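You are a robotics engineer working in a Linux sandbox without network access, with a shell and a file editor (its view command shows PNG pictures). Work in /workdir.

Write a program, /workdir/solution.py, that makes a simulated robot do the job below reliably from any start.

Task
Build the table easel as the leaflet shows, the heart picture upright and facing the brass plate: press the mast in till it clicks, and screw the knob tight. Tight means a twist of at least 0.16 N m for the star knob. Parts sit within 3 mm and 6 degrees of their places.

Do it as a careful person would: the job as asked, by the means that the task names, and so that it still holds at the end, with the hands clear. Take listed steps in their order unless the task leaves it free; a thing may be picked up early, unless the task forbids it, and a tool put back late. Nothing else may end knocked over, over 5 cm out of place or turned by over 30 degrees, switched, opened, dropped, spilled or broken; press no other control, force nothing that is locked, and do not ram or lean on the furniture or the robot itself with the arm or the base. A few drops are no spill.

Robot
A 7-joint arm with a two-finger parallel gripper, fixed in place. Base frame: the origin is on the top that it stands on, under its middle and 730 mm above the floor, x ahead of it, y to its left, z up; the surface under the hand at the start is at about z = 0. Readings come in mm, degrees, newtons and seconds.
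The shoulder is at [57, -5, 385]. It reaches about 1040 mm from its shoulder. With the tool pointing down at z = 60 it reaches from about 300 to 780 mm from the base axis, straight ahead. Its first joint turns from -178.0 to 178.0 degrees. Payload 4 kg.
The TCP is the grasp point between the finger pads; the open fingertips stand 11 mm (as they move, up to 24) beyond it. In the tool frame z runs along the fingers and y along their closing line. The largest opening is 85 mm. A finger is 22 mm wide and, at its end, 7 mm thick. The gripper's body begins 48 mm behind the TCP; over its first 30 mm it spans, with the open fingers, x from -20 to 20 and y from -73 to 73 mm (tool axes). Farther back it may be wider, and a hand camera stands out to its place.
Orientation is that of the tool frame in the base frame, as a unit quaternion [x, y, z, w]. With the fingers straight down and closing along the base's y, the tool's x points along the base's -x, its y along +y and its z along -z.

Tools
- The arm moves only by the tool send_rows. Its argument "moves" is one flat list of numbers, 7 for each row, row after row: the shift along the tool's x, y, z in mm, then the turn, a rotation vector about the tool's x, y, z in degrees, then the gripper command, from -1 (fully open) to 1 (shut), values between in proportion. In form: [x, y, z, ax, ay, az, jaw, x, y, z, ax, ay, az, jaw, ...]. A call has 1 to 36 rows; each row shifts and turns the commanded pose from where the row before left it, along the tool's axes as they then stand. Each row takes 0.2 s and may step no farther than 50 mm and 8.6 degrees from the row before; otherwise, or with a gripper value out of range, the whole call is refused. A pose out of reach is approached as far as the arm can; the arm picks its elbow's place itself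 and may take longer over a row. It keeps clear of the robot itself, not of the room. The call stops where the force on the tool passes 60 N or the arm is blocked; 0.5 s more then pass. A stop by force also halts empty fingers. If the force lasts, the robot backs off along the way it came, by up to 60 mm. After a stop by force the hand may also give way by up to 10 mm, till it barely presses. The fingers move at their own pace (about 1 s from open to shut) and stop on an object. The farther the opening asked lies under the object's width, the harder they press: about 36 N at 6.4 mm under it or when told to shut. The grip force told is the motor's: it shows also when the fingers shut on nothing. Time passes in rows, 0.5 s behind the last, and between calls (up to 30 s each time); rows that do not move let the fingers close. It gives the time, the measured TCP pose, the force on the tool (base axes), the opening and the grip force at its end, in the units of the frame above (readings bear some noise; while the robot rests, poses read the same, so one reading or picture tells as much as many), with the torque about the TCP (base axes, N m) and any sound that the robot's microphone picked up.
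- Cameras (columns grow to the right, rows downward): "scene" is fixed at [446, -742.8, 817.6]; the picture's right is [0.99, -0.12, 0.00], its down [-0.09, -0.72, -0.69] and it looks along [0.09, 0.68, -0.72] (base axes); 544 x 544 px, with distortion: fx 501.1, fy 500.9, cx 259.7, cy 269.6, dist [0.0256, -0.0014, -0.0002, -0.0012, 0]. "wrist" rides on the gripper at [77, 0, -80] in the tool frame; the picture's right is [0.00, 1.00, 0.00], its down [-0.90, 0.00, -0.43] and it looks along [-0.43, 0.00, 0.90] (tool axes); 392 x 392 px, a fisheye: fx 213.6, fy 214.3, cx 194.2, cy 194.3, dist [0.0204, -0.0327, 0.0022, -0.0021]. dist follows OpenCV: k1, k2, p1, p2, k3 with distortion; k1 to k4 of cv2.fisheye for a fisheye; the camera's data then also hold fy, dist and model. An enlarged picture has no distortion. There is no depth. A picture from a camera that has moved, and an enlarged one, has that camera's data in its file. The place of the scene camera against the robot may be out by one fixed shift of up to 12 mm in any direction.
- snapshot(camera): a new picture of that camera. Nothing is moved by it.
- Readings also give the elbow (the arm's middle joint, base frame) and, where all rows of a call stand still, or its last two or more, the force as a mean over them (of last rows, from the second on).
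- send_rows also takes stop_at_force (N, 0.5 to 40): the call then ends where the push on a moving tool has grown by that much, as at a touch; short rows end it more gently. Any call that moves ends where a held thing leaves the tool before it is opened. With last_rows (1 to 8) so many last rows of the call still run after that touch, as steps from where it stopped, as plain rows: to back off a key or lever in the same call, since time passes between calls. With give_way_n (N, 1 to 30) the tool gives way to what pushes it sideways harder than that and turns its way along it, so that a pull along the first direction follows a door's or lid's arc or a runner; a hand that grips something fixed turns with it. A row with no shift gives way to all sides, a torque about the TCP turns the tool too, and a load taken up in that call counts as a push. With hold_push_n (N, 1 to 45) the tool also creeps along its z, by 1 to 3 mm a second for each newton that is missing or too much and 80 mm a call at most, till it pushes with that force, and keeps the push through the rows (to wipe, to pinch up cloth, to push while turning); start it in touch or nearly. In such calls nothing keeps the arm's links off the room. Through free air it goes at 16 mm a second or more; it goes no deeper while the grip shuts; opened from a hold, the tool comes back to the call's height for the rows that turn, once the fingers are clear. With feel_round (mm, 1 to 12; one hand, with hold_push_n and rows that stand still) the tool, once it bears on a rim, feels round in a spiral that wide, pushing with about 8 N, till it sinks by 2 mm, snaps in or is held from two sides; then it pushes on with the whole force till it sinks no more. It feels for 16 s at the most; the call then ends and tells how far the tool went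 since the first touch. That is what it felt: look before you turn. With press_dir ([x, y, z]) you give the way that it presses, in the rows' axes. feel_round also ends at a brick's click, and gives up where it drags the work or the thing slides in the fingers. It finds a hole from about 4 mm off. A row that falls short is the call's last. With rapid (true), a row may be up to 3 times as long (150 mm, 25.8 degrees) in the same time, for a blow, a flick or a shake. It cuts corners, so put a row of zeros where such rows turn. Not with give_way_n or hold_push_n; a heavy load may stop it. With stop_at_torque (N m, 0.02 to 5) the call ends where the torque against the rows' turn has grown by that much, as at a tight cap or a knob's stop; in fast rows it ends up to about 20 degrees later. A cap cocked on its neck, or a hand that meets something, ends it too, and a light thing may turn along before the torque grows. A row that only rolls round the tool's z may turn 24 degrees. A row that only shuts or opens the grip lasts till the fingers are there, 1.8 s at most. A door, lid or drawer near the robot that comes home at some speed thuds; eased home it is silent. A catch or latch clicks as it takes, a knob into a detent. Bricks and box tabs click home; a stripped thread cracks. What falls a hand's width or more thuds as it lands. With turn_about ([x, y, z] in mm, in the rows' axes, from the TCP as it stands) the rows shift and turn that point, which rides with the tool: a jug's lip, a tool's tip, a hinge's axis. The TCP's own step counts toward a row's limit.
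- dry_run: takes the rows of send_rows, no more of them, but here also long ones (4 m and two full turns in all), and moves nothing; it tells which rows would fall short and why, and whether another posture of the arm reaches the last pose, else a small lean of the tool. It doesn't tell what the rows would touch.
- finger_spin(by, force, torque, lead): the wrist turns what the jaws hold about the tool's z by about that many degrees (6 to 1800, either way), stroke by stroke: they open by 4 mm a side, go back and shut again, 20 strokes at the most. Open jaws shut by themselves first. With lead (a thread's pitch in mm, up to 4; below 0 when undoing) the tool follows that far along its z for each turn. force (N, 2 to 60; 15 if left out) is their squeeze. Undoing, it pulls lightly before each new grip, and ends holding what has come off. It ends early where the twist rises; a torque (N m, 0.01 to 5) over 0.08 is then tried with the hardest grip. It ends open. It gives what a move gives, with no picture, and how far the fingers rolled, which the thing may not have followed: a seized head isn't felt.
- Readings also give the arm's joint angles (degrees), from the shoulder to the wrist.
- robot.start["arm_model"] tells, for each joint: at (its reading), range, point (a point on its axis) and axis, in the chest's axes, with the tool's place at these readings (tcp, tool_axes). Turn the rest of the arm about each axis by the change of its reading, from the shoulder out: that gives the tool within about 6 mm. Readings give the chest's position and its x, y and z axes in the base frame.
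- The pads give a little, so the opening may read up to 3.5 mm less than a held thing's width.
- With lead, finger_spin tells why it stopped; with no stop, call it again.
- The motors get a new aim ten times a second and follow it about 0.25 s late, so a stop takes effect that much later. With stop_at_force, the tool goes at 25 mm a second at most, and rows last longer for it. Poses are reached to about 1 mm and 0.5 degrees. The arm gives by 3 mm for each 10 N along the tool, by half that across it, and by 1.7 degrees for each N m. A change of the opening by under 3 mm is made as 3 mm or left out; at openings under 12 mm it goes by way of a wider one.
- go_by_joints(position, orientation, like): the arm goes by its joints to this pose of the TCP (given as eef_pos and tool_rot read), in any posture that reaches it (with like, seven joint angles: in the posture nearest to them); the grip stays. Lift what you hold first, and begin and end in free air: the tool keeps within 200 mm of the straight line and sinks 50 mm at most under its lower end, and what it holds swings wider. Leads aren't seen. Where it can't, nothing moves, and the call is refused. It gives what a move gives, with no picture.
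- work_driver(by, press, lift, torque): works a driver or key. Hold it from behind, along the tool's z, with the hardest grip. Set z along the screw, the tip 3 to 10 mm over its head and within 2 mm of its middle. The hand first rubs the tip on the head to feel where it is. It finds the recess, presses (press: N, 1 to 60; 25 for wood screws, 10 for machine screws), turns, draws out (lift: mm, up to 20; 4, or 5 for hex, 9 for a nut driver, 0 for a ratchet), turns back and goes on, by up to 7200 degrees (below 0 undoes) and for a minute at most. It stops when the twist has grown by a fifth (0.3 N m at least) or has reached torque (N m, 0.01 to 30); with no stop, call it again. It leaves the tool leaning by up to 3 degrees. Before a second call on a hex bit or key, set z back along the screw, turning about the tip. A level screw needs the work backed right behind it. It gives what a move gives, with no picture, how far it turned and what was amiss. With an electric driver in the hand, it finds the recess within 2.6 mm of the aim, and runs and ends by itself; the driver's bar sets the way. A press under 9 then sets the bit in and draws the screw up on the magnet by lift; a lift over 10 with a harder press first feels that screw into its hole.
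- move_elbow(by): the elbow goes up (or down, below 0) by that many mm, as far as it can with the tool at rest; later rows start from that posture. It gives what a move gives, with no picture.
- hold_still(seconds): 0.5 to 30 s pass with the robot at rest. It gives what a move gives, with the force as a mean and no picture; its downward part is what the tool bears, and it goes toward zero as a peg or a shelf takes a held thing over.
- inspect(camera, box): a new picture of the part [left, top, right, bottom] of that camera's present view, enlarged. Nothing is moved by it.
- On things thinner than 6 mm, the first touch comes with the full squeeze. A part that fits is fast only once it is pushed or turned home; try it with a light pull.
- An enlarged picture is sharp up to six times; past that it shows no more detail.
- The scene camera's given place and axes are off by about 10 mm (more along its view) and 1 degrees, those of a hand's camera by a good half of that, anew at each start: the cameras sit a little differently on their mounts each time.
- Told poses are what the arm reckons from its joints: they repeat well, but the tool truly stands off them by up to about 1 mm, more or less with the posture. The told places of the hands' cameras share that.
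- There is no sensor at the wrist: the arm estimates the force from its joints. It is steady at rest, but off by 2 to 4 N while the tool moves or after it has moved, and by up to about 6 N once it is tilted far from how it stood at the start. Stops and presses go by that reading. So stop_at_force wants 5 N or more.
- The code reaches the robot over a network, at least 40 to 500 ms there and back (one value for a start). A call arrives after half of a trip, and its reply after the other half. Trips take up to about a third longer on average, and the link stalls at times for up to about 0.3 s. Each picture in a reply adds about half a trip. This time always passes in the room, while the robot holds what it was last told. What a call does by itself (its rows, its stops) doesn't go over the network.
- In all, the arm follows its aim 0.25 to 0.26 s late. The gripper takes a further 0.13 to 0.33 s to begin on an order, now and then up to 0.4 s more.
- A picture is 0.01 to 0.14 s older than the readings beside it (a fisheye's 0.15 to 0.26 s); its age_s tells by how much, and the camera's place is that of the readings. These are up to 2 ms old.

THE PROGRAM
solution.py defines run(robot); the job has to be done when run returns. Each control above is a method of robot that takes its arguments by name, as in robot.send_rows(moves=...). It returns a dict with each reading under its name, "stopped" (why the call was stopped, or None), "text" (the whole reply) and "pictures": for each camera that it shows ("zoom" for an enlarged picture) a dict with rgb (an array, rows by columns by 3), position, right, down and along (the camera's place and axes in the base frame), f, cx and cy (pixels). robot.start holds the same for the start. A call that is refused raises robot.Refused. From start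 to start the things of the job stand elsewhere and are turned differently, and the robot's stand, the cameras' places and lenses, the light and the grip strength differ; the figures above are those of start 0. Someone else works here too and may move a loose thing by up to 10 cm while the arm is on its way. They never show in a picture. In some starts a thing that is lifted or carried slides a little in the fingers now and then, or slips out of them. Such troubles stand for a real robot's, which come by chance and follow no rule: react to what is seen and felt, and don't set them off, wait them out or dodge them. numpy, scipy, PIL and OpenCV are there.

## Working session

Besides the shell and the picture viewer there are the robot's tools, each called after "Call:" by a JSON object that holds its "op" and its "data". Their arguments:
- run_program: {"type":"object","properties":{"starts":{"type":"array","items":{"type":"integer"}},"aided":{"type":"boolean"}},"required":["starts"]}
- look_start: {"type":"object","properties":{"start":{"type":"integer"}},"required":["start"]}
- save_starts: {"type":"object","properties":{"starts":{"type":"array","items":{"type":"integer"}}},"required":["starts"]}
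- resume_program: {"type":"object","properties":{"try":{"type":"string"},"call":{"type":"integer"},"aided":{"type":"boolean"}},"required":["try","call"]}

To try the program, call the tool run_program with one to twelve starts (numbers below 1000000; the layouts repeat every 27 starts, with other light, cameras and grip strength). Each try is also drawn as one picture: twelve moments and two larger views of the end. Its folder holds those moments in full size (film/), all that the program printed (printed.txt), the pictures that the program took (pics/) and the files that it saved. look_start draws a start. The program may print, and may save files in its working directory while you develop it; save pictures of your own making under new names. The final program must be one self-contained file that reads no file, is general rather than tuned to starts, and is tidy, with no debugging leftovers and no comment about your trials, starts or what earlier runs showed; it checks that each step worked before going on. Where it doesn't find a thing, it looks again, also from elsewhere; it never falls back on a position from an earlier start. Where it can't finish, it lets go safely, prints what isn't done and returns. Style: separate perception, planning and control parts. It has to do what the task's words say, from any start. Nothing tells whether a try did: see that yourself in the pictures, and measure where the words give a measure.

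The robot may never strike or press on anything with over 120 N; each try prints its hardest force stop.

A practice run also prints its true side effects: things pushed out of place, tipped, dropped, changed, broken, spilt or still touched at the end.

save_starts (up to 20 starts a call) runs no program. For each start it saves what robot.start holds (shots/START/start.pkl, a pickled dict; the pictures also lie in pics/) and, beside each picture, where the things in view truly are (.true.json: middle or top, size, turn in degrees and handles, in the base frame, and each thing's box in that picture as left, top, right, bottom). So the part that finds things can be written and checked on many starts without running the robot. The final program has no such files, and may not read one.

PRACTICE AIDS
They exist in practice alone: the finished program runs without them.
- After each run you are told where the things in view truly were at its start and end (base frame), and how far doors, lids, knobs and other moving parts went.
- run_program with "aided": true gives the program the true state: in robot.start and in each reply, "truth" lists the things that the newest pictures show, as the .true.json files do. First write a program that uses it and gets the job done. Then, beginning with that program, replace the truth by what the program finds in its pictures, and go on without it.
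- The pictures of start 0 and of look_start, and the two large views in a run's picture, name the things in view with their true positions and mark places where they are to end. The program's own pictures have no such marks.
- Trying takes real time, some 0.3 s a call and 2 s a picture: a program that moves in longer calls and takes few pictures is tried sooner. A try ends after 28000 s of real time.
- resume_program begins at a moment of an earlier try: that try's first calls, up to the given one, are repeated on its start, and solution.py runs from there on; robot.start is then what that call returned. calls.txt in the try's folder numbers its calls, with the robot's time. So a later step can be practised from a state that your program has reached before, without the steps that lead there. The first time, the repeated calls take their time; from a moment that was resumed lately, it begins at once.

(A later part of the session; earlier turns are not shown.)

```bash
cd /workdir && cat src/f_grasps.py src/f_sliding.py
```

```text
def pinches(shape):
    """Where the pads may press on a part: (point, closing axis, width, drawback)."""
    levels = (2, 4, 6, 9, 12, 14, 16)
    if shape is MAST:
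        return [(z * Z + off * np.cross(axis, Z), axis, width, (132 - z) / 50 + (axis is X) * 0.2 + abs(off) / 3)
                for z in (132, 108, 87, 45) for axis, width in ((Y, 14), (X, 22)) for off in (0, 4, -4, 7, -7)]
    if shape is LEDGE:
        return ([((x, 0, z), Y, 52.8, abs(z - 9) / 6 + abs(x) / 25)
                 for x in (-58, -50, -40, -30, 0, 30, 40, 50, 58) for z in levels]
                + [((x, y, 9), Z, 18, 1) for x in (-55, -30, 30, 55) for y in (-15, 0, 15)])
    if shape is PICTURE:
        return [((x, 0, 58.5 + z), Y, 16, (abs(abs(x) - 38) + abs(abs(z) - 25)) / 40)
                for x in (-46, -39, -20, 20, 39, 46) for z in (-44, -25, 25, 44)]
    if shape is HOLDER:
        return ([((x, 0, z), Y, 53, abs(z - 9) / 6 + abs(x) / 20) for x in (-12, 0, 12) for z in levels]
                + [((0, 13, z), X, 56, 1 + abs(z - 9) / 6) for z in levels]
                + [((x, 12, 9), Z, 18, 1) for x in (-18, 18)])
    return [((0, 0, z), heading(a), 32, abs(z - 14) / 4) for a in range(0, 180, 30) for z in (6.5, 9, 11.5, 14, 16.5)]


def between_pads(shape, seen):
    """The pose of a part in the tool's frame once the pads have squared and centred it."""
    axes = [seen[:3, :3] @ np.cross(Z, np.cross(seen[1, :3], Z))] if shape is KNOB else [*seen[:3, :3].T, *-seen[:3, :3].T]
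    closing = unit(max(axes, key=lambda axis: axis[1]))
    squared = turn(unit(np.cross(closing, Y)), angle(closing, Y)) @ pose(seen[:3, :3])
    pivot = apply(inverse(seen), (0, 0, 12))
    squared = shift(*(0, 0, 12) - apply(squared, pivot)) @ squared
    return shift(y=-apply(squared, shape.middle)[1]) @ squared


class Grasps:
    """A set of tool poses in a part's frame, with the widths that they grip and their drawbacks."""

    def __init__(self, tools, widths, drawbacks):
        self.tools, self.widths, self.drawbacks = np.array(tools), np.array(widths), np.array(drawbacks)

    def __getitem__(self, chosen):
        return Grasps(self.tools[chosen], self.widths[chosen], self.drawbacks[chosen])


@functools.lru_cache(None)
def grasps_of(shape):
    tools, widths, drawbacks = [], [], []
    for (point, axis, width, drawback), side in itertools.product(pinches(shape), (1, -1)):
        fan = shift(*point) @ turn(axis, np.arange(0, 360, 7.5)) @ frame(Y if axis is Z else -Z, side * axis)
        if shape is not PICTURE:
            fan = fan[fan[:, 2, 2] * np.sign(point[2] - shape.middle[2]) < 0.2]
        fan = fan @ shift(z=8 - fingertip(width))
        tools += list(fan)
        widths += [width] * len(fan)
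        crowded = np.linalg.norm(apply(inverse(fan), shape.points) - CAMERA, axis=2).min(1) < 85
        drawbacks += list(drawback + 1.5 * (fan[:, 0, 0] * point[0] < -10) + 3 * crowded)
    return Grasps(tools, widths, drawbacks)


class Handling:
    """Chooses how to take a part and where to bring it: to its seat or, to take it anew, to a free spot.

    The margins for a part that is held are smaller than those that its grasp was chosen with.
    """

    BACK, HOVER, TWIST = 85, 22, -50

    def __init__(self, scene, shape):
        self.scene, self.shape, self.grasps = scene, shape, grasps_of(shape)
        self.twist = self.TWIST if shape is KNOB else 0
        self.leads_on = functools.cache(lambda k: self.direct(self.spots[0][k]) is not None)

    def path(self, at, tools, rise, twist=0):
        """For each grasp: the tool drawn back from the part (which it has given a twist), on it, and with it raised."""
        on = at @ tools
        return np.stack([at @ turn(Z, twist) @ tools @ shift(z=-self.BACK), on, pose(position=rise) @ on], -3)

    def headroom(self, at, grasps):
        """How far the fingertips stay above the lowest point of the part."""
        on = at @ grasps.tools
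        lowest = on[:, 2, 3] + fingertip(grasps.widths) * on[:, 2, 2]
        lowest -= 11 * np.abs(on[:, 2, 0]) + (grasps.widths / 2 + 7) * np.abs(on[:, 2, 1])
        return lowest - apply(at, self.shape.points)[..., 2].min(-1)

    def suits(self, at, grasps, held=False):
        """Which grasps come from above and keep off the ground."""
        upright = angle((at @ grasps.tools)[:, :3, 2], -Z) < (88 if held else 80)
        return upright & (self.headroom(at, grasps) > (-8 if held else 0.8))

    def costs(self, at, grasps, rise, twist=0, held=False):
        """How awkward grasps are with the part at a pose, or one grasp at many; infinite where they are ruled out."""
        todo = self.suits(at, grasps, held)
        at, tools = np.broadcast_arrays(at, grasps.tools)
        spare = np.full(len(todo), -99.0)
        spare[todo] = self.scene.arm.reach(self.path(at[todo], tools[todo], rise, twist))[1]
        lean = angle((at @ tools)[:, :3, 2], -Z) / (15 if twist else 35)
        failures = sum(1.5 * (np.maximum(*gap(grip, at @ tools)) < 14) for grip in self.scene.failed_grips if len(todo))
        return np.where(spare > (0 if held else 4), lean ** 2 + np.maximum(0, 12 - spare) / 6 + failures, np.inf)

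    def play(self, at, tool, width, rise, least=0, held=False):
        """The widest play of the fingers with which the hand gets to and from this grasp freely, or 0."""
        scene, leeway = self.scene, 2 * held
        back, on, raised = self.path(at, tool, rise)
        way, shut = between(back, on, np.linspace(0, 1, 7)), hand_shape(round(width)).points
        if scene.room(apply(between(on, raised, np.linspace(0, 1, 8)), shut), self.shape) + leeway < 0.5:
            return 0
        for play, margin in PLAYS:
            points = apply(way, hand_shape(round(min(85, width + play))).points).reshape(-1, 3)
            high = points[points[:, 2] > scene.table + 16]
            if play >= least and scene.room(high, self.shape) + leeway > margin:
                if min(scene.room(points, self.shape), Thing(self.shape, at).distance(points)) + leeway > 2:
                    return play
        return 0

    def lift(self):
        return (40 if self.shape in RACKS else 30) * Z

    def hover(self, seat):
        return (STEPS[self.shape].entry + self.HOVER) * seat[:3, 2]

    def seats(self):
        return alike(self.shape, self.scene.seat(self.shape))

    def seating_costs(self, grasps, held=False):
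        """The costs of the grasps at each of the part's like turns in its seat."""
        return np.array([self.costs(seat, grasps, self.hover(seat), self.twist, held) for seat in self.seats()])

    def endings(self):
        return self.seating_costs(self.grasps)

    def direct(self, at, extra=0.0):
        """The best grasp that takes the part from this pose to its seat, with the fingers' play, or None."""
        grasps, seats, found = self.grasps, self.seats(), []
        useful = np.flatnonzero(np.isfinite(self.endings).any(0))
        costs = self.endings[:, useful] + (grasps.drawbacks + extra)[useful] + self.costs(at, grasps[useful], self.lift())
        play_here = functools.cache(lambda k: self.play(at, grasps.tools[k], grasps.widths[k], self.lift()))
        for turned, k in cheapest(costs, 400):
            if found and costs[turned, k] > min(cost for cost, _ in found):
                break
            tool, width, seat, play = grasps.tools[useful[k]], grasps.widths[useful[k]], seats[turned], play_here(useful[k])
            if play and self.play(seat, tool, width, self.hover(seat), 14):
                found.append((costs[turned, k] + (PLAYS[0][0] - play) / 10, (tool, width, play)))
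        return min(found, key=lambda f: f[0])[1] if found else None

    def rests(self):
        """The ways for the part to lie that some grasp leads on from, each with how easily it topples."""
        onward = self.grasps[np.isfinite(self.endings).any(0)]
        rests = [resting(self.shape, like) for rest in RESTS[self.shape]
                 for like in (alike(self.shape, rest) if abs(rest[2, 2]) < 0.5 else [rest])]
        sizes = [np.ptp(apply(rest, self.shape.points), axis=0) for rest in rests]
        return [(rest, size[2] / size[:2].min()) for rest, size in zip(rests, sizes)
                if size[2] < 13 * size[:2].min() and self.suits(rest, onward).any()]

    def spots(self):
        """Poses of the part at rest on free, level places, and their drawbacks."""
        scene, spots, drawbacks = self.scene, np.zeros((0, 4, 4)), []
        for (rank, site), (rest, tippy) in itertools.product(enumerate(scene.free_sites(self.shape)), self.rests):
            for at in shift(*site) @ turn(Z, np.arange(0, 360, 30)) @ rest:
                points = apply(at, self.shape.points)
                rim = site + (points - site) * (1.2, 1.2, 0)
                if np.ptp(scene.ground(rim)) < 1 and scene.room(points + 30 * Z, self.shape) > 20:
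                    spots, drawbacks = np.r_[spots, [at]], drawbacks + [rank / 5 + tippy / 3]
        return spots, np.array(drawbacks)

    def stopover(self, tool, width, hand, held=False):
        """Where to let go of the part with this grasp, or None; and whether it can go from there straight to its seat."""
        (spots, drawbacks), grasp, fallback = self.spots, Grasps([tool], [width], [0]), None
        drops = np.maximum(0, 0.8 - self.headroom(spots, grasp))
        distances, swings = gap(hand, spots @ tool)
        costs = self.costs(spots, grasp, self.lift(), 0, held) + drawbacks + drops / 2 + distances / 250 + swings / 60
        for (k,) in cheapest(costs, 40 if held else 12):
            over = shift(z=drops[k]) @ spots[k]
            if self.play(over, tool, width, self.lift(), 14, held):
                if self.leads_on(k):
                    return over, True
                fallback = over if fallback is None else fallback
        return fallback, False

    def askew(self, at):
        """Level grasps across the part at a slant, for a part out of square reach; it swings round as they shut."""
        grasps = self.grasps[np.abs((at @ self.grasps.tools)[:, 2, 1]) < 0.5]
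        on = at @ grasps.tools
        pads = on @ pose(position=(fingertip(grasps.widths)[:, None] - 8) * Z)
        across = on[:, :3, 1] * (1, 1, 0)
        level = frame(np.cross(on[:, :3, 0], across), across)
        slants = np.array([0, 14, -14, 22, -22, 29, -29])
        tools = pose(position=pads[:, :3, 3]) @ turn(Z, slants)[:, None] @ level @ inverse(pads) @ on
        return Grasps((inverse(at) @ tools).reshape(-1, 4, 4), np.tile(grasps.widths, len(slants)),
                      (grasps.drawbacks + np.abs(slants)[:, None] / 5).ravel())

    def grasp(self, at, hand):
        """How to take the part: the tool's pose in its frame, the width to grip and the play to come with; or None."""
        found = self.direct(at, gap(hand, at @ self.grasps.tools)[1] / 150)
        if found or not self.rests:
            return found
        for tool, width, play in itertools.islice(self.takings(at, self.grasps, hand), 30):
            spot, leads_on = self.stopover(tool, width, at @ tool)
            if leads_on:
                return tool, width, play
            if found is None and spot is not None and spot[2, 2] > at[2, 2] + 0.5:
                found = tool, width, play
        for tool, width, play in () if found else itertools.islice(self.takings(at, self.askew(at), hand, True), 20):
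            if self.stopover(inverse(between_pads(self.shape, inverse(tool))), width, at @ tool, True)[0] is not None:
                return tool, width, play
        return found

    def takings(self, at, grasps, hand, loosely=False):
        """Those of the grasps that take the part from this pose and could lay it down in a useful way; the best first."""
        leans = np.min([np.where(self.suits(rest, grasps, loosely), angle((rest @ grasps.tools)[:, :3, 2], -Z), np.inf)
                        for rest, _ in self.rests], 0)
        grasps, leans = grasps[np.isfinite(leans)], leans[np.isfinite(leans)]
        costs = self.costs(at, grasps, self.lift()) + grasps.drawbacks + gap(hand, at @ grasps.tools)[1] / 150 + (leans / 45) ** 2
        for (k,) in cheapest(costs, 400):
            play = self.play(at, grasps.tools[k], grasps.widths[k], self.lift())
            if play:
                yield grasps.tools[k], grasps.widths[k], play

    def destination(self, tool, width, hand, anew):
        """Where to bring the held part, or None, and whether that is its seat; a free spot is favoured to take it anew."""
        spot, seats = self.stopover(tool, width, hand, True)[0] if anew else None, self.seats()
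        costs = self.seating_costs(Grasps([tool], [width], [0]), True)[:, 0] + gap(hand, seats @ tool)[1] / 150
        for (turned,) in cheapest(costs, len(seats) * (spot is None)):
            if self.play(seats[turned], tool, width, self.hover(seats[turned]), held=True):
                return seats[turned], True
        return spot if anew else self.stopover(tool, width, hand, True)[0], False

    def turning(self, knob, hand):
        """The path to a square grip on the knob on its stud."""
        square = knob @ shift(z=6 + fingertip(32)) @ turn(Y, 180)
        paths = self.path(square, turn(Z, np.arange(0, 360, 30)), 0 * Z)[:, :2]
        spare = self.scene.arm.reach(paths)[1]
        return paths[np.argmax(np.minimum(spare, 15) - gap(hand, paths[:, 0])[1] / 30)]


# By how much the fingers open beyond a part's width, and how far the hand then has to keep from other things.
PLAYS = ((32, 10), (24, 7), (14, 5), (9, 2))


def cheapest(costs, count):
    """The indices of the lowest finite costs, in order."""
    order = np.argsort(costs, axis=None)[:min(count, np.isfinite(costs).sum())]
    return zip(*np.unravel_index(order, costs.shape))


# A move of the fingertips: the tool's path from above, the opening, the part's pose afterwards, and whether it is a drag.
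Move = collections.namedtuple("Move", "path opening after drags")


class Sliding:
    """Plans how to free a part that the fingers can't get round: two fingertips press on it and drag it.

    A slide is a shift in x and y and a turn about the part's middle, counted from where the part lies.
    """

    CELL, CELLS = 2, 700

    def __init__(self, scene, shape):
        self.scene, self.shape, self.part, self.handling = scene, shape, scene.parts[shape], Handling(scene, shape)
        self.middle = self.part.middle
        spokes = apply(self.part.pose, shape.marks[0]) - self.middle
        self.spokes = spokes - 2.5 * unit(spokes * (1, 1, 0))
        self.relief = np.full((self.CELLS, self.CELLS), scene.table, np.float32)
        blocks = [apply(thing.pose, skin(box, 9999)) for thing in scene.things(shape) for box in thing.shape.boxes]
        for points in sorted(blocks, key=lambda points: points[:, 2].max()):
            cells = (points - self.middle)[:, :2] / self.CELL + self.CELLS / 2
            cv2.fillConvexPoly(self.relief, cv2.convexHull(cells.round().astype(np.int32)), points[:, 2].max())

    def under(self, chart, slides):
        """What a chart of the table holds under the part's edges after each of the slides."""
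        places = (self.spokes[:, :2] @ (1, 1j)) * np.exp(1j * np.radians(slides[..., 2:])) + slides[..., :2] @ [[1], [1j]]
        rows, columns = (np.clip(v / self.CELL + self.CELLS / 2 + 0.5, 0, self.CELLS - 1) for v in (places.imag, places.real))
        return chart[rows.astype(int), columns.astype(int)]

    def free(self, start, ends):
        """Which of the straight ways from one slide to others neither meet anything nor leave the table."""
        heights = self.under(self.relief, np.linspace(start, ends, 31)[1:])
        inside = self.scene.inside(self.middle + np.r_[[0 * X], ends] * (1, 1, 0))
        return ((heights < self.middle[2] + self.spokes[:, 2] + 4).all((0, 2)) & (np.diff(heights.max(2), axis=0) < 1).all(0)
                & (inside[1:] > min(inside[0], 0) - 15))

    def motion(self, slide):
        return shift(*self.middle[:2] + slide[:2]) @ turn(Z, slide[2]) @ shift(*-self.middle[:2])

    def landed(self, slide):
        """The part's pose after a slide, flat on the ground."""
        rest, at = resting(self.shape, nearest_rest(self.part)), self.motion(slide) @ self.part.pose
        site = apply(at, self.shape.middle)
        return levelled(shift(*site) @ pose((at @ inverse(rest))[:3, :3]), self.scene.ground(site[None])[0]) @ rest

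    def feasible(self, paths, openings):
        """The first of some paths of the fingertips, as tool poses, that is in reach and free, with its opening; or None."""
        spare = self.scene.arm.reach(paths[:, [0, 1, paths.shape[1] // 2, -1]] @ shift(z=-fingertip(50)))[1]
        for opening, path in itertools.product(openings, paths[spare > 4]):
            path = path @ shift(z=-fingertip(opening))
            swept = [between(a, b, np.linspace(0, 1, int(gap(a, b)[0] / 10) + 2)) for a, b in zip(path, path[1:])]
            if self.scene.room(apply(np.concatenate(swept), hand_shape(opening).points), self.shape) > 1.8:
                return path, opening
        return None

    def drag(self, start, end):
        """The move that drags the part from one slide to another, or None."""
        axes, size = self.part.pose[:3, :3].T, self.shape.high - self.shape.low
        top = self.middle + Z * np.min(size / 2 / (np.abs(axes[:, 2]) + 1e-9))
        spans = np.where(np.abs(axes[:, 2]) < np.abs(axes[:, 2]).min() + 0.1, size, 0)
        holds = [shift(*top) @ turn(across, lean) @ frame(np.cross(across, np.cross(across, Z)), side * across)
                 @ shift(11 * side * np.sign(lean)) for lean in (0, 15, -15, 30, -30)
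                 for across in axes[spans > 0.9 * spans.max()] for side in (1, -1)]
        motions = np.array([shift(z=50) @ self.motion(start), *map(self.motion, np.linspace(start, end, 7))])
        found = self.feasible(motions @ np.array(holds)[:, None], (int(np.clip(0.6 * spans.max() - 7, 12, 70)), 24))
        return found and Move(*found, self.landed(end), True)

    def can_take(self, at):
        return next(self.handling.takings(at, self.handling.grasps, at), None) is not None

    def next_move(self):
        """A drag to where there is room for the fingers, or None."""
        room = cv2.distanceTransform(np.uint8(self.relief < self.scene.table + 12), cv2.DIST_L2, 5) * self.CELL
        slides = grid_of_slides(150, 25, (0, 40, -40, 80, -80))
        slides = slides[self.free(0 * X, slides) & (effort(slides) > 30)]
        reach = np.linalg.norm((self.middle + slides - self.scene.arm.shoulder)[:, :2], axis=1)
        costs = effort(slides) - 6 * np.minimum(self.under(room, slides).min(1), 45) + np.abs(reach - 480)
        moves = list(itertools.islice(filter(None, (self.drag(0 * X, slides[k]) for (k,) in cheapest(costs, 60))), 5))
        return next((move for move in moves if self.handling.grasp(move.after, move.path[-1])), next(iter(moves), None))


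def grid_of_slides(reach, step, turns):
    ticks = np.arange(-reach, reach + 1, step, float)
    return np.array(list(itertools.product(ticks, ticks, turns)))


def effort(slides):
    return np.linalg.norm(slides[..., :2], axis=-1) + 0.8 * np.abs(slides[..., 2])


class Righting(Sliding):
    """Plans how to stand up the picture, which is too wide for the fingers when it lies: it is tipped up against the foot."""

    GAP, SQUEEZE = 10, 8
    THICK, SIDE = (PICTURE.high - PICTURE.low)[1:]

    def berths(self):
        """Slides that lay the picture along a side of the foot, each with the way to the foot and its drawback."""
        foot = self.scene.parts[FOOT].pose
        for way in foot[:3, 0], -foot[:3, 0], foot[:3, 1], -foot[:3, 1]:
            across = np.cross(Z, way)
            depth, width = np.abs(np.array([way, across]) @ foot[:3, :2]) @ FOOT.high[:2]
            offsets = np.clip((self.middle - foot[:3, 3]) @ across + np.arange(-180, 181, 30), 10 - width, width - 10)
            for offset, quarters in itertools.product(np.unique(offsets), (0, 1, -1, 2)):
                place = foot[:3, 3] - (depth + self.SIDE / 2 + 4) * way + offset * across - self.middle
                yaw = (azimuth(-way) - azimuth(self.part.pose[:3, 2]) + 90 * quarters + 180) % 360 - 180
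                yield np.r_[place[:2], yaw], way, 50 * abs(quarters) + abs(offset) / 2

    def tipping(self, slide, way, length):
        """The move that pushes the picture on from a berth and tips it up, on an arc that keeps it pressed; or None."""
        flat, across = self.landed(slide), np.cross(Z, way)
        stop = apply(flat, PICTURE.middle) + (self.SIDE / 2 + 4) * way
        stop[2] = self.scene.ground(stop[None] - 8 * way)[0]
        behind_it = [stop - (self.SIDE + d) * way + side * across for d in (0, length + self.GAP + 24) for side in (-45, 45)]
        tilts = np.radians(np.linspace(0, 90, 25))
        ahead = np.interp(tilts, (0, 0.8, 1.6), (2, self.SQUEEZE, -1)) - self.THICK / 2 * np.sin(tilts) - self.SIDE * np.cos(tilts)
        up = (self.SIDE - 2.5) * np.sin(tilts) + self.THICK / 2 * np.cos(tilts)
        arc = stop + np.outer(ahead, way) + np.outer(np.maximum(up, self.scene.ground(np.array(behind_it)).max() + 3 - stop[2]), Z)
        first = arc[0] - (length + self.GAP + 2) * way
        tips = pose(position=np.array([first + 50 * Z, first, *arc, arc[-1] + 50 * Z]))
        found = self.feasible(np.array([tips @ turn(across, lean) @ frame(-Z, side * across) @ shift(side * 11)
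                                        for lean in (0, 12, -12) for side in (1, -1)]), (70, 24))
        after = shift(*arc[-1] - (self.SIDE / 2 - 2.5) * Z) @ turn(across, 90) @ pose(flat[:3, :3]) @ shift(*-PICTURE.middle)
        return Move(*found, after, False) if found and self.can_take(after) else None

    def next_move(self):
        """The tipping if the picture is at a berth, else the first of one or two drags to a berth; or None."""
        berths, ways, drawbacks = map(np.array, zip(*self.berths()))
        level = self.middle[2] < self.scene.table + self.THICK + 2
        for k in np.flatnonzero(level & (effort(berths) < 20)):
            move = self.tipping(berths[k], ways[k], berths[k, :2] @ ways[k, :2] + 4 + abs(berths[k, 2]))
            if move:
                return move
        stops = grid_of_slides(240, 40, (0, 30, -30))
        stops = np.r_[[0 * X], stops[self.free(0 * X, stops) & (effort(stops) > 0)]]
        usable = np.flatnonzero((self.under(self.relief, berths).max(1) < self.scene.table + 12) & (effort(berths) >= 20))
        costs = np.array([np.where(self.free(stop, berths[usable]), effort(berths[usable] - stop), np.inf) for stop in stops])
        costs += drawbacks[usable] + (effort(stops) + 80 * stops.any(1))[:, None]
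        tips = functools.cache(lambda k: self.tipping(berths[k], ways[k], 8))
        first_leg = functools.cache(lambda i: self.drag(0 * X, stops[i]))
        for i, j in cheapest(costs, 1500):
            if tips(usable[j]) and (not i or first_leg(i)):
                last_leg = self.drag(stops[i], berths[usable[j]])
                if last_leg:
                    return first_leg(i) if i else last_leg
        return super().next_move()


def lies_flat(picture):
    return abs(picture.pose[2, 1]) > 0.7
```

```bash
cd /workdir && cat src/g_body.py src/h_eyes.py
```

```text
# ======================================================================================
# Control
# ======================================================================================

class Setback(Exception):
    """A step didn't work out."""


class Lost(Setback):
    """A part isn't where it was."""


class Impasse(Setback):
    """Another try is unlikely to do better."""


class Refusal(Setback):
    """The robot declined a call."""


class Body:
    """Moves the arm and the gripper."""

    def __init__(self, robot):
        self.robot, self.reading = robot, robot.start
        self.arm = Arm(robot.start)
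        self.scene = Scene(self.arm)
        self.aim, self.asked, self.settled = self.tool, 85.0, False
        self.held, self.held_width = None, 0.0

    def call(self, control, **arguments):
        try:
            self.reading = getattr(self.robot, control)(**arguments)
        except self.robot.Refused as refusal:
            self.aim = self.tool
            raise Refusal(f"{control} was refused: {refusal}") from None
        self.settled = control == "hold_still"
        if control != "send_rows" or self.reading["stopped"]:
            self.aim = self.tool
        if self.held and self.opening < self.held_width - 6:
            self.scene.parts[self.held.shape], self.held = self.cargo[0], None
            self.grip(self.held_width + 9)
            raise Lost("it slipped out of the fingers")
        return self.reading

    @property
    def tool(self):
        return pose(Rotation.from_quat(self.reading["tool_rot"]).as_matrix(), self.reading["eef_pos"])

    @property
    def posture(self):
        return np.array(self.reading["joint angles"], float)

    @property
    def opening(self):
        return float(self.reading["gripper_width"])

    @property
    def hand(self):
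        return Thing(hand_shape(round(self.opening)), self.tool)

    @property
    def force(self):
        return np.array(self.reading["contact_force"], float)

    @property
    def cargo(self):
        """What the hand holds, if anything, at its pose in the room."""
        return [Thing(self.held.shape, self.tool @ self.held.pose)] if self.held else []

    @property
    def load(self):
        """The points, in the tool's frame, of the hand and of what it holds."""
        points = self.hand.shape.points
        return np.vstack([points, apply(self.held.pose, self.held.shape.points)]) if self.held else points

    def rows(self, steps, **options):
        jaw = 1 - 2 * self.asked / 85
        return self.call("send_rows", moves=[float(v) for step in steps for v in (*step, jaw)], **options)

    def grip(self, opening):
        self.asked = float(np.clip(opening, 0, 85))
        self.rows([np.zeros(6)])

    def settle(self):
        if not self.settled:
            self.call("hold_still", seconds=0.5)

    def follow(self, path, **options):
        """Moves the tool through poses, with a row for each; tells whether it was stopped on the way."""
        path, self.aim = np.array([self.aim, *path]), path[-1]
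        return bool(self.rows(to_vector(inverse(path[:-1]) @ path[1:]), **options)["stopped"])

    def line(self, goal, speed=200, **options):
        """Moves the tool straight to a pose; tells whether it was stopped on the way."""
        distance, swing = gap(self.aim, goal)
        count = int(np.clip(np.ceil(max(distance / (0.2 * speed), swing / 7)), 1, 36))
        return self.follow(between(self.aim, goal, np.arange(1, count + 1) / count), **options)

    def wipe(self, path, push):
        """Moves the tool, which is in touch at the path's first pose, slowly along it while it pushes down."""
        steps = [between(a, b, np.linspace(0, 1, int(max(gap(a, b) / np.array([6, 3]))) + 2)[1:]) for a, b in zip(path, path[1:])]
        steps = np.concatenate([path[[0, 0]], *steps])
        steps = to_vector(inverse(np.r_[steps[:1], steps[:-1]]) @ steps)
        down = (-Z @ self.tool[:3, :3]).tolist()
        any(self.rows(steps[k:k + 36], hold_push_n=push, press_dir=down)["stopped"] for k in range(0, len(steps), 36))
        self.aim = self.tool

    def holding_at(self, at):
        """The pose of the tool that has the held part at this pose."""
        return at @ inverse(self.held.pose)

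    def near(self, goal):
        distance, swing = gap(self.tool, goal)
        return distance < 22 and swing < 12

    def swing(self, posture, splits=2):
        """Goes to a posture by the joints, in halves if it is refused as a whole; tells whether it was stopped."""
        goal = self.arm.chain(posture[None])[2][0]
        try:
            return bool(self.call("go_by_joints", position=goal[:3, 3].tolist(), like=posture.tolist(),
                                  orientation=Rotation.from_matrix(goal[:3, :3]).as_quat().tolist())["stopped"])
        except Refusal:
            if not splits:
                raise
            return self.swing((self.posture + posture) / 2, splits - 1) or self.swing(posture, splits - 1)

    def travel(self, path):
        """Takes the tool, clear of all that is known, to the first pose of a path that it is to follow from there."""
        goal, posture = path[0], self.arm.reach(path[None])[0][0, 0]
        if self.near(goal):
            self.line(goal, 60)
            return
        way = None
        if self.held:
            way = self.scene.low_way(self.tool, self.posture, path, self.load, self.held.middle)
        if way is not None:
            stopped = any(self.follow(way[k:k + 36]) for k in range(0, len(way), 36))
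        else:
            route = self.scene.route(self.tool, self.posture, goal, posture, self.load)
            if route is None:
                raise Setback("there is no free way")
            top, stops, over = route
            stopped = gap(self.tool, top)[0] > 5 and self.line(top)
            stopped = stopped or any(self.swing(stop) for stop in stops)
            stopped = stopped or gap(over, goal)[0] > 5 and self.line(goal)
        if stopped or gap(self.tool, goal)[0] > 15:
            raise Impasse("the arm fell short of its aim")


class Eyes:
    """Takes the wrist camera to things and tells where they are."""

    SURE, SEEN = 0.33, 0.18
    TILES = ((-0.8, 0.1, -0.68, 0.22), (-0.1, 0.8, -0.68, 0.22), (-0.95, 0.13, -1.45, -0.37), (-0.13, 0.95, -1.45, -0.37))

    def __init__(self, body):
        self.body, self.scene = body, body.scene
        self.camera = body.robot.start["pictures"]["wrist"]
        told = pose(np.c_[self.camera["right"], self.camera["down"], self.camera["along"]], self.camera["position"])
        self.told_mount = self.mount = inverse(body.tool) @ told
        overview = body.robot.start["pictures"]["scene"]
        aim = overview["position"] - overview["along"] * overview["position"][2] / overview["along"][2]
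        self.audience = overview["position"]
        self.bearing = azimuth(aim - body.arm.shoulder)
        self.stations, self.survey = [], []

    def window(self, left, right, top, bottom):
        """An enlarged picture between these slopes off the camera's axis."""
        x, y = np.meshgrid(np.linspace(left, right, 9), np.linspace(top, bottom, 9))
        camera = self.camera
        lens = np.array([[camera["f"], 0, camera["cx"]], [0, camera["fy"], camera["cy"]], [0, 0, 1]])
        pixels = cv2.fisheye.distortPoints(np.dstack([x, y]).reshape(1, -1, 2), lens, np.array(camera["dist"][:4], float))
        u, v = pixels.reshape(9, 9, 2).transpose(2, 0, 1)
        box = np.clip([u[:, 0].max(), v[0].max(), u[:, -1].min(), v[-1].min()], 0, len(camera["rgb"]))
        self.body.settle()
        picture = self.body.robot.inspect(camera="wrist", box=[int(round(b)) for b in box])["pictures"]["zoom"]
        return View(picture, self.body.hand, self.mount)

    def zoom(self, points, margin=12):
        """An enlarged picture of these points, as far as the camera has them in view."""
        local = apply(inverse(self.body.tool @ self.mount), points)
        depth = np.maximum(local[:, 2:], 30)
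        low, high = (np.clip((local[:, :2] + side * margin) / depth, (-1, -1.2), (1, 0.75)) for side in (-1, 1))
        middle, half = (low.min(0) + high.max(0)) / 2, max((high.max(0) - low.min(0)).max() / 2, 0.16)
        return self.window(middle[0] - half, middle[0] + half, middle[1] - half, middle[1] + half)

    def go_and_see(self, point, distance, merit=None):
        """Takes the camera to a distance from a point, with the point in view above the fingers."""
        body = self.body
        turns = np.array([turn(Z, yaw) @ turn(Y, 180 + pitch) @ turn(X, roll) for yaw in range(0, 360, 20)
                          for pitch, roll in ((0, 0), (-15, 0), (15, 0), (-28, 0), (28, 0), (0, 25), (0, -25))])
        tools = shift(*point) @ turns @ shift(*-apply(self.mount, distance * unit((0, -0.2, 1))))
        postures, spare = body.arm.reach(tools[:, None])
        cost = np.abs(postures[:, 0] - body.posture).max(1) / 180 + angle(tools[:, :3, 2], -Z) / 30
        if merit:
            cost -= merit(tools)
        blockers = [thing for thing in self.scene.things() if np.linalg.norm(thing.middle - point) > 90]
        for k in np.argsort(cost):
            eye = (tools[k] @ self.mount)[:3, 3]
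            if spare[k] > 5 and not any(thing.hides(eye, point[None] + 15 * Z)[0] for thing in blockers):
                if self.scene.room_for_arm(postures[k], body.load) > FREE_AIR:
                    return body.travel(tools[k, None])
        raise Setback("there is no place to look from")

    def go_round(self, thing):
        """Takes the camera close to a part, to see it from another side and not end-on."""
        before = (self.body.tool @ self.mount)[:3, 3] - thing.middle

        def merit(tools):
            rays = unit((tools @ self.mount)[:, :3, 3] - thing.middle)
            end_on = np.abs(rays @ thing.pose[:3, 2]) * (thing.shape is MAST)
            return np.minimum(angle(rays, before), 25) / 15 - 8 * np.maximum(end_on, 0.75)

        self.go_and_see(thing.middle, 130 + 1.6 * thing.shape.radius, merit)

    def widen_survey(self):
        """Takes pictures of the table from the next station high above it; tells whether one was left."""
        body = self.body
        wall_known = any(thing.shape is WALL for thing in self.scene.fixed)
        offsets = np.array([-20, 20, 0, -55, 55] if wall_known else [-20, 20, 0])
        for bearing in np.clip(np.clip(self.bearing, -100, 50) + offsets, -120, 70):
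            out = heading(bearing)
            tool = frame(-Z - 0.27 * out, -out, body.arm.shoulder * (1, 1, 0) + 450 * out + 600 * Z) @ inverse(self.mount)
            if all(abs(bearing - done) > 10 for done in self.stations) and self.scene.room(apply(tool, body.load)) > 45:
                self.stations.append(bearing)
                body.travel(tool[None])
                self.survey += [self.window(*tile) for tile in self.TILES]
                return True
        return False

    def scan(self, shape, rests, ground, centre=(0, 0, 0), radius=1050, own=(), **options):
        """The pose of a shape in the survey, which is widened until the shape shows clearly; or None."""
        while True:
            for view in self.survey:
                view.settle(self.mount, view.hand, *(t for t in self.scene.things(*own) if t.shape not in (MAT, WALL)))
            merit, at = search(self.survey, shape, rests, ground, centre, radius, **options)
            if merit > self.SURE * (0.75 if shape.name in (FOOT.name, MAT.name) else 1) or not self.widen_survey():
                return at if merit > self.SEEN else None

    def take_stock(self):
        """Finds everything on the table."""
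        scene = self.scene
        self.widen_survey()
        self.widen_survey()
        leaflet = self.scan(LEAFLET, [LEAFLET_LEAN], scene.ground,
                            doubt=lambda poses: apply(inverse(poses), self.audience)[:, 2] < 0)
        if leaflet is not None:
            scene.fixed += [Thing(LEAFLET, leaflet), Thing(WALL, leaflet @ inverse(LEAFLET_LEAN))]
        self.note(FOOT, self.scan(FOOT, SIDES[:1], scene.ground))
        self.calibrate()
        self.find_boards()
        for shape in (LEDGE, HOLDER, KNOB):
            self.note(shape, self.scan(shape, SIDES[:1], scene.ground))
        self.survey = []

    def note(self, shape, at):
        if at is not None:
            self.scene.place(shape, at)

    def find_boards(self):
        """Finds the two mats, and on them the racks with the picture and the mast; a rack tells its mat's turn."""
        scene, mats = self.scene, np.zeros((0, 4, 4))
        for _ in RACKS:
            mat = self.scan(MAT, SIDES[:1], lambda _: scene.table,
                            doubt=lambda poses: 0.3 * (nearest(poses[:, :3, 3], mats[:, :3, 3]) < 200))
            if mat is not None:
                mats = np.r_[mats, mat @ turn(Z, [0, 90, 180, 270])]
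        misfits = np.full(len(mats), np.inf)
        for shape, rack in RACKS.items():
            sites = apply(mats, RACK_SITES[shape])
            at = self.scan(shape.joined(rack), SIDES[:1], lambda _: scene.table + MAT.high[2],
                           doubt=lambda poses: 0.07 * np.sign(nearest(poses[:, :3, 3], sites) - 16))
            if at is not None:
                scene.place(shape, at)
                scene.fixed.append(Thing(rack, at))
                misfits = np.minimum(misfits, np.linalg.norm(sites - at[:3, 3], axis=1))
        for turns, misfit in zip(mats.reshape(-1, 4, 4, 4), misfits.reshape(-1, 4)):
            mat = fit(self.survey, [Thing(MAT, turns[misfit.argmin()])], scene.things(), (5, 5, 0.5, 0.1, 0.1, 1))[0]
            scene.fixed.append(Thing(MAT, levelled(mat, scene.table)))

    def calibrate(self):
        """Learns how the camera sits on the hand by looking at the foot from several sides."""
        sightings, turns = [], []

        def novelty(tools):
            every = np.concatenate([np.broadcast_to(turns[-3:], (len(tools), len(turns[-3:]), 3, 3)), tools[:, None, :3, :3]], 1)
            every = every - every.mean(1, keepdims=True)
            return -0.5 * np.linalg.inv(np.einsum("nkij,nkil->njl", every, every) + 0.03 * np.eye(3)).trace(0, 1, 2)

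        if FOOT not in self.scene.parts:
            self.recover(FOOT)
        for distance in (480, 260, 330, 260) * 3:
            self.go_and_see(self.scene.parts[FOOT].middle, distance, novelty if turns else None)
            view = self.look(FOOT)
            if view is None:
                self.recover(FOOT)
                continue
            turns.append(self.body.tool[:3, :3])
            sightings.append((view, *fit([view], [self.scene.parts[FOOT]], [], (10, 10, 10, 3, 3, 3))))
            if len(sightings) >= 4:
                mount, foot, misfit = true_mount(self.told_mount, sightings[-4:], self.scene.parts[FOOT])
                if misfit < 1.8 + len(sightings) / 4:
                    self.mount, self.scene.table = mount, foot[2, 3]
                    return self.scene.place(FOOT, levelled(foot, foot[2, 3]))
        raise Setback("the views of the foot don't agree")

    def look(self, shape, sure=True):
        """Looks closely at a loose part from where the hand is, and notes its pose; gives the view, or None if it's gone.

        Unless one is sure which way round it lies, that is judged anew, and the part has to show clearly.
        """
        scene, others = self.scene, self.scene.things(shape)
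        for _ in range(3):
            thing = scene.parts[shape]
            view = self.zoom(thing.corners)
            where, doubt = (thing.middle, 50, [thing.pose], others), turned_from(shape, thing.pose)
            if sure:
                merit, at = search([view], shape, [nearest_rest(thing)], scene.ground, *where, doubt=doubt)
            else:
                view.discount(others)
                merit, at = search_fallen([view], shape, scene.levels, *where, lambda poses: doubt(poses) / 4)
            if merit < (self.SEEN if sure else 0.8 * self.SURE):
                return None
            if shape in (MAST, LEDGE, HOLDER):
                at = which_way(view, Thing(shape, at), others, 150 * sure)
            scene.place(shape, min(alike(shape, at), key=lambda turned: gap(turned, thing.pose)[1]))
            if np.linalg.norm(scene.parts[shape].middle - thing.middle) < 16:
                return view
        return None

    def sightings(self, shape):
        """Poses at which a missing part, or the easel, seems to lie: first near its last place, then anywhere."""
        scene, views, own, refuted = self.scene, [], (), np.zeros((0, 3))
        if shape is FOOT and FOOT in scene.parts:
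            last, own = scene.easel(), (FOOT, *scene.seated)
        else:
            last = scene.parts.pop(shape, None)
        form, ground = (last.shape if last else shape), (scene.ground if shape is FOOT else scene.levels)

        def doubt(poses):
            middles = apply(poses, form.middle)
            astray = np.maximum(scene.behind_leaflet(middles), np.clip(-scene.inside(middles) / 130 - 1, 0, 1))
            turned = turned_from(form, last.pose)(poses) / 4 if last else 0
            return 0.1 * (nearest(middles, refuted) < 25) + 0.2 * astray + turned

        for distance in (430, 520) if last else ():
            place, before = last.middle * (1, 1, 0), self.body.tool
            self.go_and_see(place, distance, (lambda tools: gap(before, tools)[1] / 60) if views else None)
            views.append(self.window(-0.52, 0.52, -0.72, 0.32))
            views[-1].settle(self.mount, self.body.hand, *self.body.cargo)
            views[-1].discount(scene.things(*own))
            where = ground, place, 260, (), scene.things(*own), doubt
            merit, at = search(views, form, RESTS[FOOT], *where) if shape is FOOT else search_fallen(views, form, *where)
            if merit > 1.2 * self.SEEN:
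                yield at
                refuted = np.r_[refuted, [apply(at, form.middle)]]
        self.stations, self.survey = [], []
        self.widen_survey()
        for _ in range(2):
            at = self.scan(form, RESTS[shape], ground, own=own, doubt=doubt)
            if at is None:
                break
            yield at
            refuted = np.r_[refuted, [apply(at, form.middle)]]
            self.widen_survey()

    def confirm(self, shape):
        """Whether a part that may have tumbled shows clearly near where it is thought to be; its pose is noted."""
        if self.look(shape, sure=False) is None:
            return False
        if shape is PICTURE and not lies_flat(self.scene.parts[shape]):
            self.look_at_face()
        return True

    def recover(self, shape):
        """Finds what isn't where it was thought to be, and makes sure of a part by a close look from another side."""
        scene = self.scene
        for at in self.sightings(shape):
            scene.place(shape, at)
            if shape is FOOT:
                return
            self.go_round(scene.parts[shape])
            if self.confirm(shape):
                return
            del scene.parts[shape]
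        raise Impasse("it is nowhere to be seen")

    def look_in_hand(self):
        """Measures how the part sits between the pads; tells whether it showed there."""
        body, shape = self.body, self.body.held.shape
        view = self.zoom(body.cargo[0].corners)
        view.settle(self.mount)
        merit, at = find_held(view, Thing(shape, body.tool @ between_pads(shape, body.held.pose)), self.scene.parts.values())
        if merit > 0.7 * self.SEEN:
            body.held = Thing(shape, inverse(body.tool) @ at)
        return merit > 0.7 * self.SEEN

    def look_at_face(self):
        """Looks at the picture from its front, if need be from its back, and notes how it is turned."""
        scene = self.scene
        for _ in range(2):
            picture = scene.parts[PICTURE]
            front = -picture.pose[:3, 1]

            def facing(tools):
                sine = unit((tools @ self.mount)[:, :3, 3] - picture.middle) @ front
                return 6 * np.minimum(np.maximum(sine, -0.5 * sine), 0.6)

            self.go_and_see(picture.middle, 300, facing)
            view, others = self.zoom(picture.corners), scene.things(PICTURE)
            hints = picture.pose @ LIKES[PICTURE]
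            merit, at = search([view], PICTURE, [nearest_rest(picture)], scene.ground, picture.middle, 30, hints, others)
            if merit < self.SEEN:
                raise Lost("it doesn't show where it was")
            turns = min(at @ LIKES[PICTURE], key=lambda turned: gap(turned, picture.pose)[1]) @ LIKES[PICTURE]
            best = np.argmax([view.rate(PICTURE, turned[None], 1)[1, 0] + 0.02 * (k == 0) for k, turned in enumerate(turns)])
            scene.place(PICTURE, turns[best])
            if best < 4:
                break

    def covered(self, points, tool):
        """Which points the hand, at this pose, and what it holds would hide from the camera."""
        move, eye = tool @ inverse(self.body.tool), (tool @ self.mount)[:3, 3]
        return np.any([Thing(t.shape, move @ t.pose).hides(eye, points) for t in (self.body.hand, *self.body.cargo)], 0)

    def look_past_cargo(self):
        """Measures the easel from a little aside, since the held part may hide it; tells whether it showed."""
        body, scene, here, easel = self.body, self.scene, self.body.aim, self.scene.easel()
        ways = np.array([between(here, pose(position=75 * heading(a) + 20 * Z) @ here, np.linspace(0.2, 1, 5))
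                         for a in range(0, 360, 30)])
        least = min(12, scene.room(apply(here, body.load)) - 1)
        asides = [way[-1] for way, spare in zip(ways, body.arm.track(body.posture, ways)[1])
                  if spare > 3 and scene.room(apply(way, body.load)) > least]
        points = apply(easel.pose, easel.shape.marks[0])
        body.line(min(asides, key=lambda tool: self.covered(points, tool).sum(), default=here), 100)
        view = self.look_at_easel()
        body.line(here, 100)
        return view is not None

    def look_at_easel(self):
        """Measures the foot and what sits on it; gives the view, or None if the easel is gone."""
        scene = self.scene
        for _ in range(3):
            easel = scene.easel()
            others, points = scene.things(FOOT, *scene.seated) + self.body.cargo, apply(easel.pose, easel.shape.marks[0])
            view = self.zoom(np.vstack([points[~self.covered(points, self.body.tool)], scene.parts[FOOT].corners]))
            view.settle(self.mount, view.hand, *self.body.cargo)
            at = fit([view], [easel], others, (1, 1, 0.6, 0.08, 0.08, 0.3))[0]
            merit = score([view], easel.shape, at[None], 0.5, others)[0]
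            rival, elsewhere = search([view], easel.shape, SIDES[:1], scene.ground, easel.middle, 50, (), others, tilt=0)
            if max(merit, rival) < 0.7 * self.SEEN:
                return None
            if rival < merit + 0.03:
                break
            at = levelled(elsewhere, scene.table)
            scene.place(FOOT, at)
        scene.place(FOOT, at)
        for shape in scene.seated:
            spread = (0.2, 0.2, 0.2, 0.1, 0.1, 0.3) if shape is MAST else (0.3, 0.3, 0.2, 0.2, 0.2, 1.2)
            scene.parts[shape] = Thing(shape, fit([view], [scene.parts[shape]], scene.things(shape) + self.body.cargo, spread)[0])
        return view

    def sits(self, shape, seat):
        """Whether the part shows at this pose on the easel; the pose that it shows at is noted."""
        scene = self.scene
        for _ in range(2):
            scene.place(shape, scene.parts[FOOT].pose @ seat)
            if shape is PICTURE:
                self.look_at_face()
            if self.look_at_easel() is not None:
                break
            self.recover(FOOT)
            self.go_and_see(apply(scene.parts[FOOT].pose @ seat, shape.middle), 260)
        due, others = Thing(shape, scene.parts[FOOT].pose @ seat), scene.things(shape)
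        view, found = self.zoom(due.corners), []
        seeds = scene.parts[shape].pose[None] if shape is PICTURE else due.pose @ turn(Z, np.arange(0, 60, 10) * (shape is KNOB))
        for spread, doubt in (((0.4, 0.4, 0.3, 0.4, 0.4, 2), 0), ((2, 2, 4, 4, 4, 3), 0.05)):
            for at in climb([view], shape, seeds, np.array(spread), 3, others):
                at = fit([view], [Thing(shape, at)], others, np.maximum(spread, 0.6))[0]
                found.append((score([view], shape, at[None], 0.4, others)[0] - doubt, at))
        merit, at = max(found, key=lambda f: f[0])
        scene.place(shape, at)
        if merit < 1.5 * self.SEEN:
            raise Lost("it doesn't show on the easel")
        swing = angle(at[:3, 2], due.pose[:3, 2]) if shape is KNOB else gap(at, due.pose)[1]
        return np.linalg.norm(scene.parts[shape].middle - due.middle) < 2.8 and swing < 5
```

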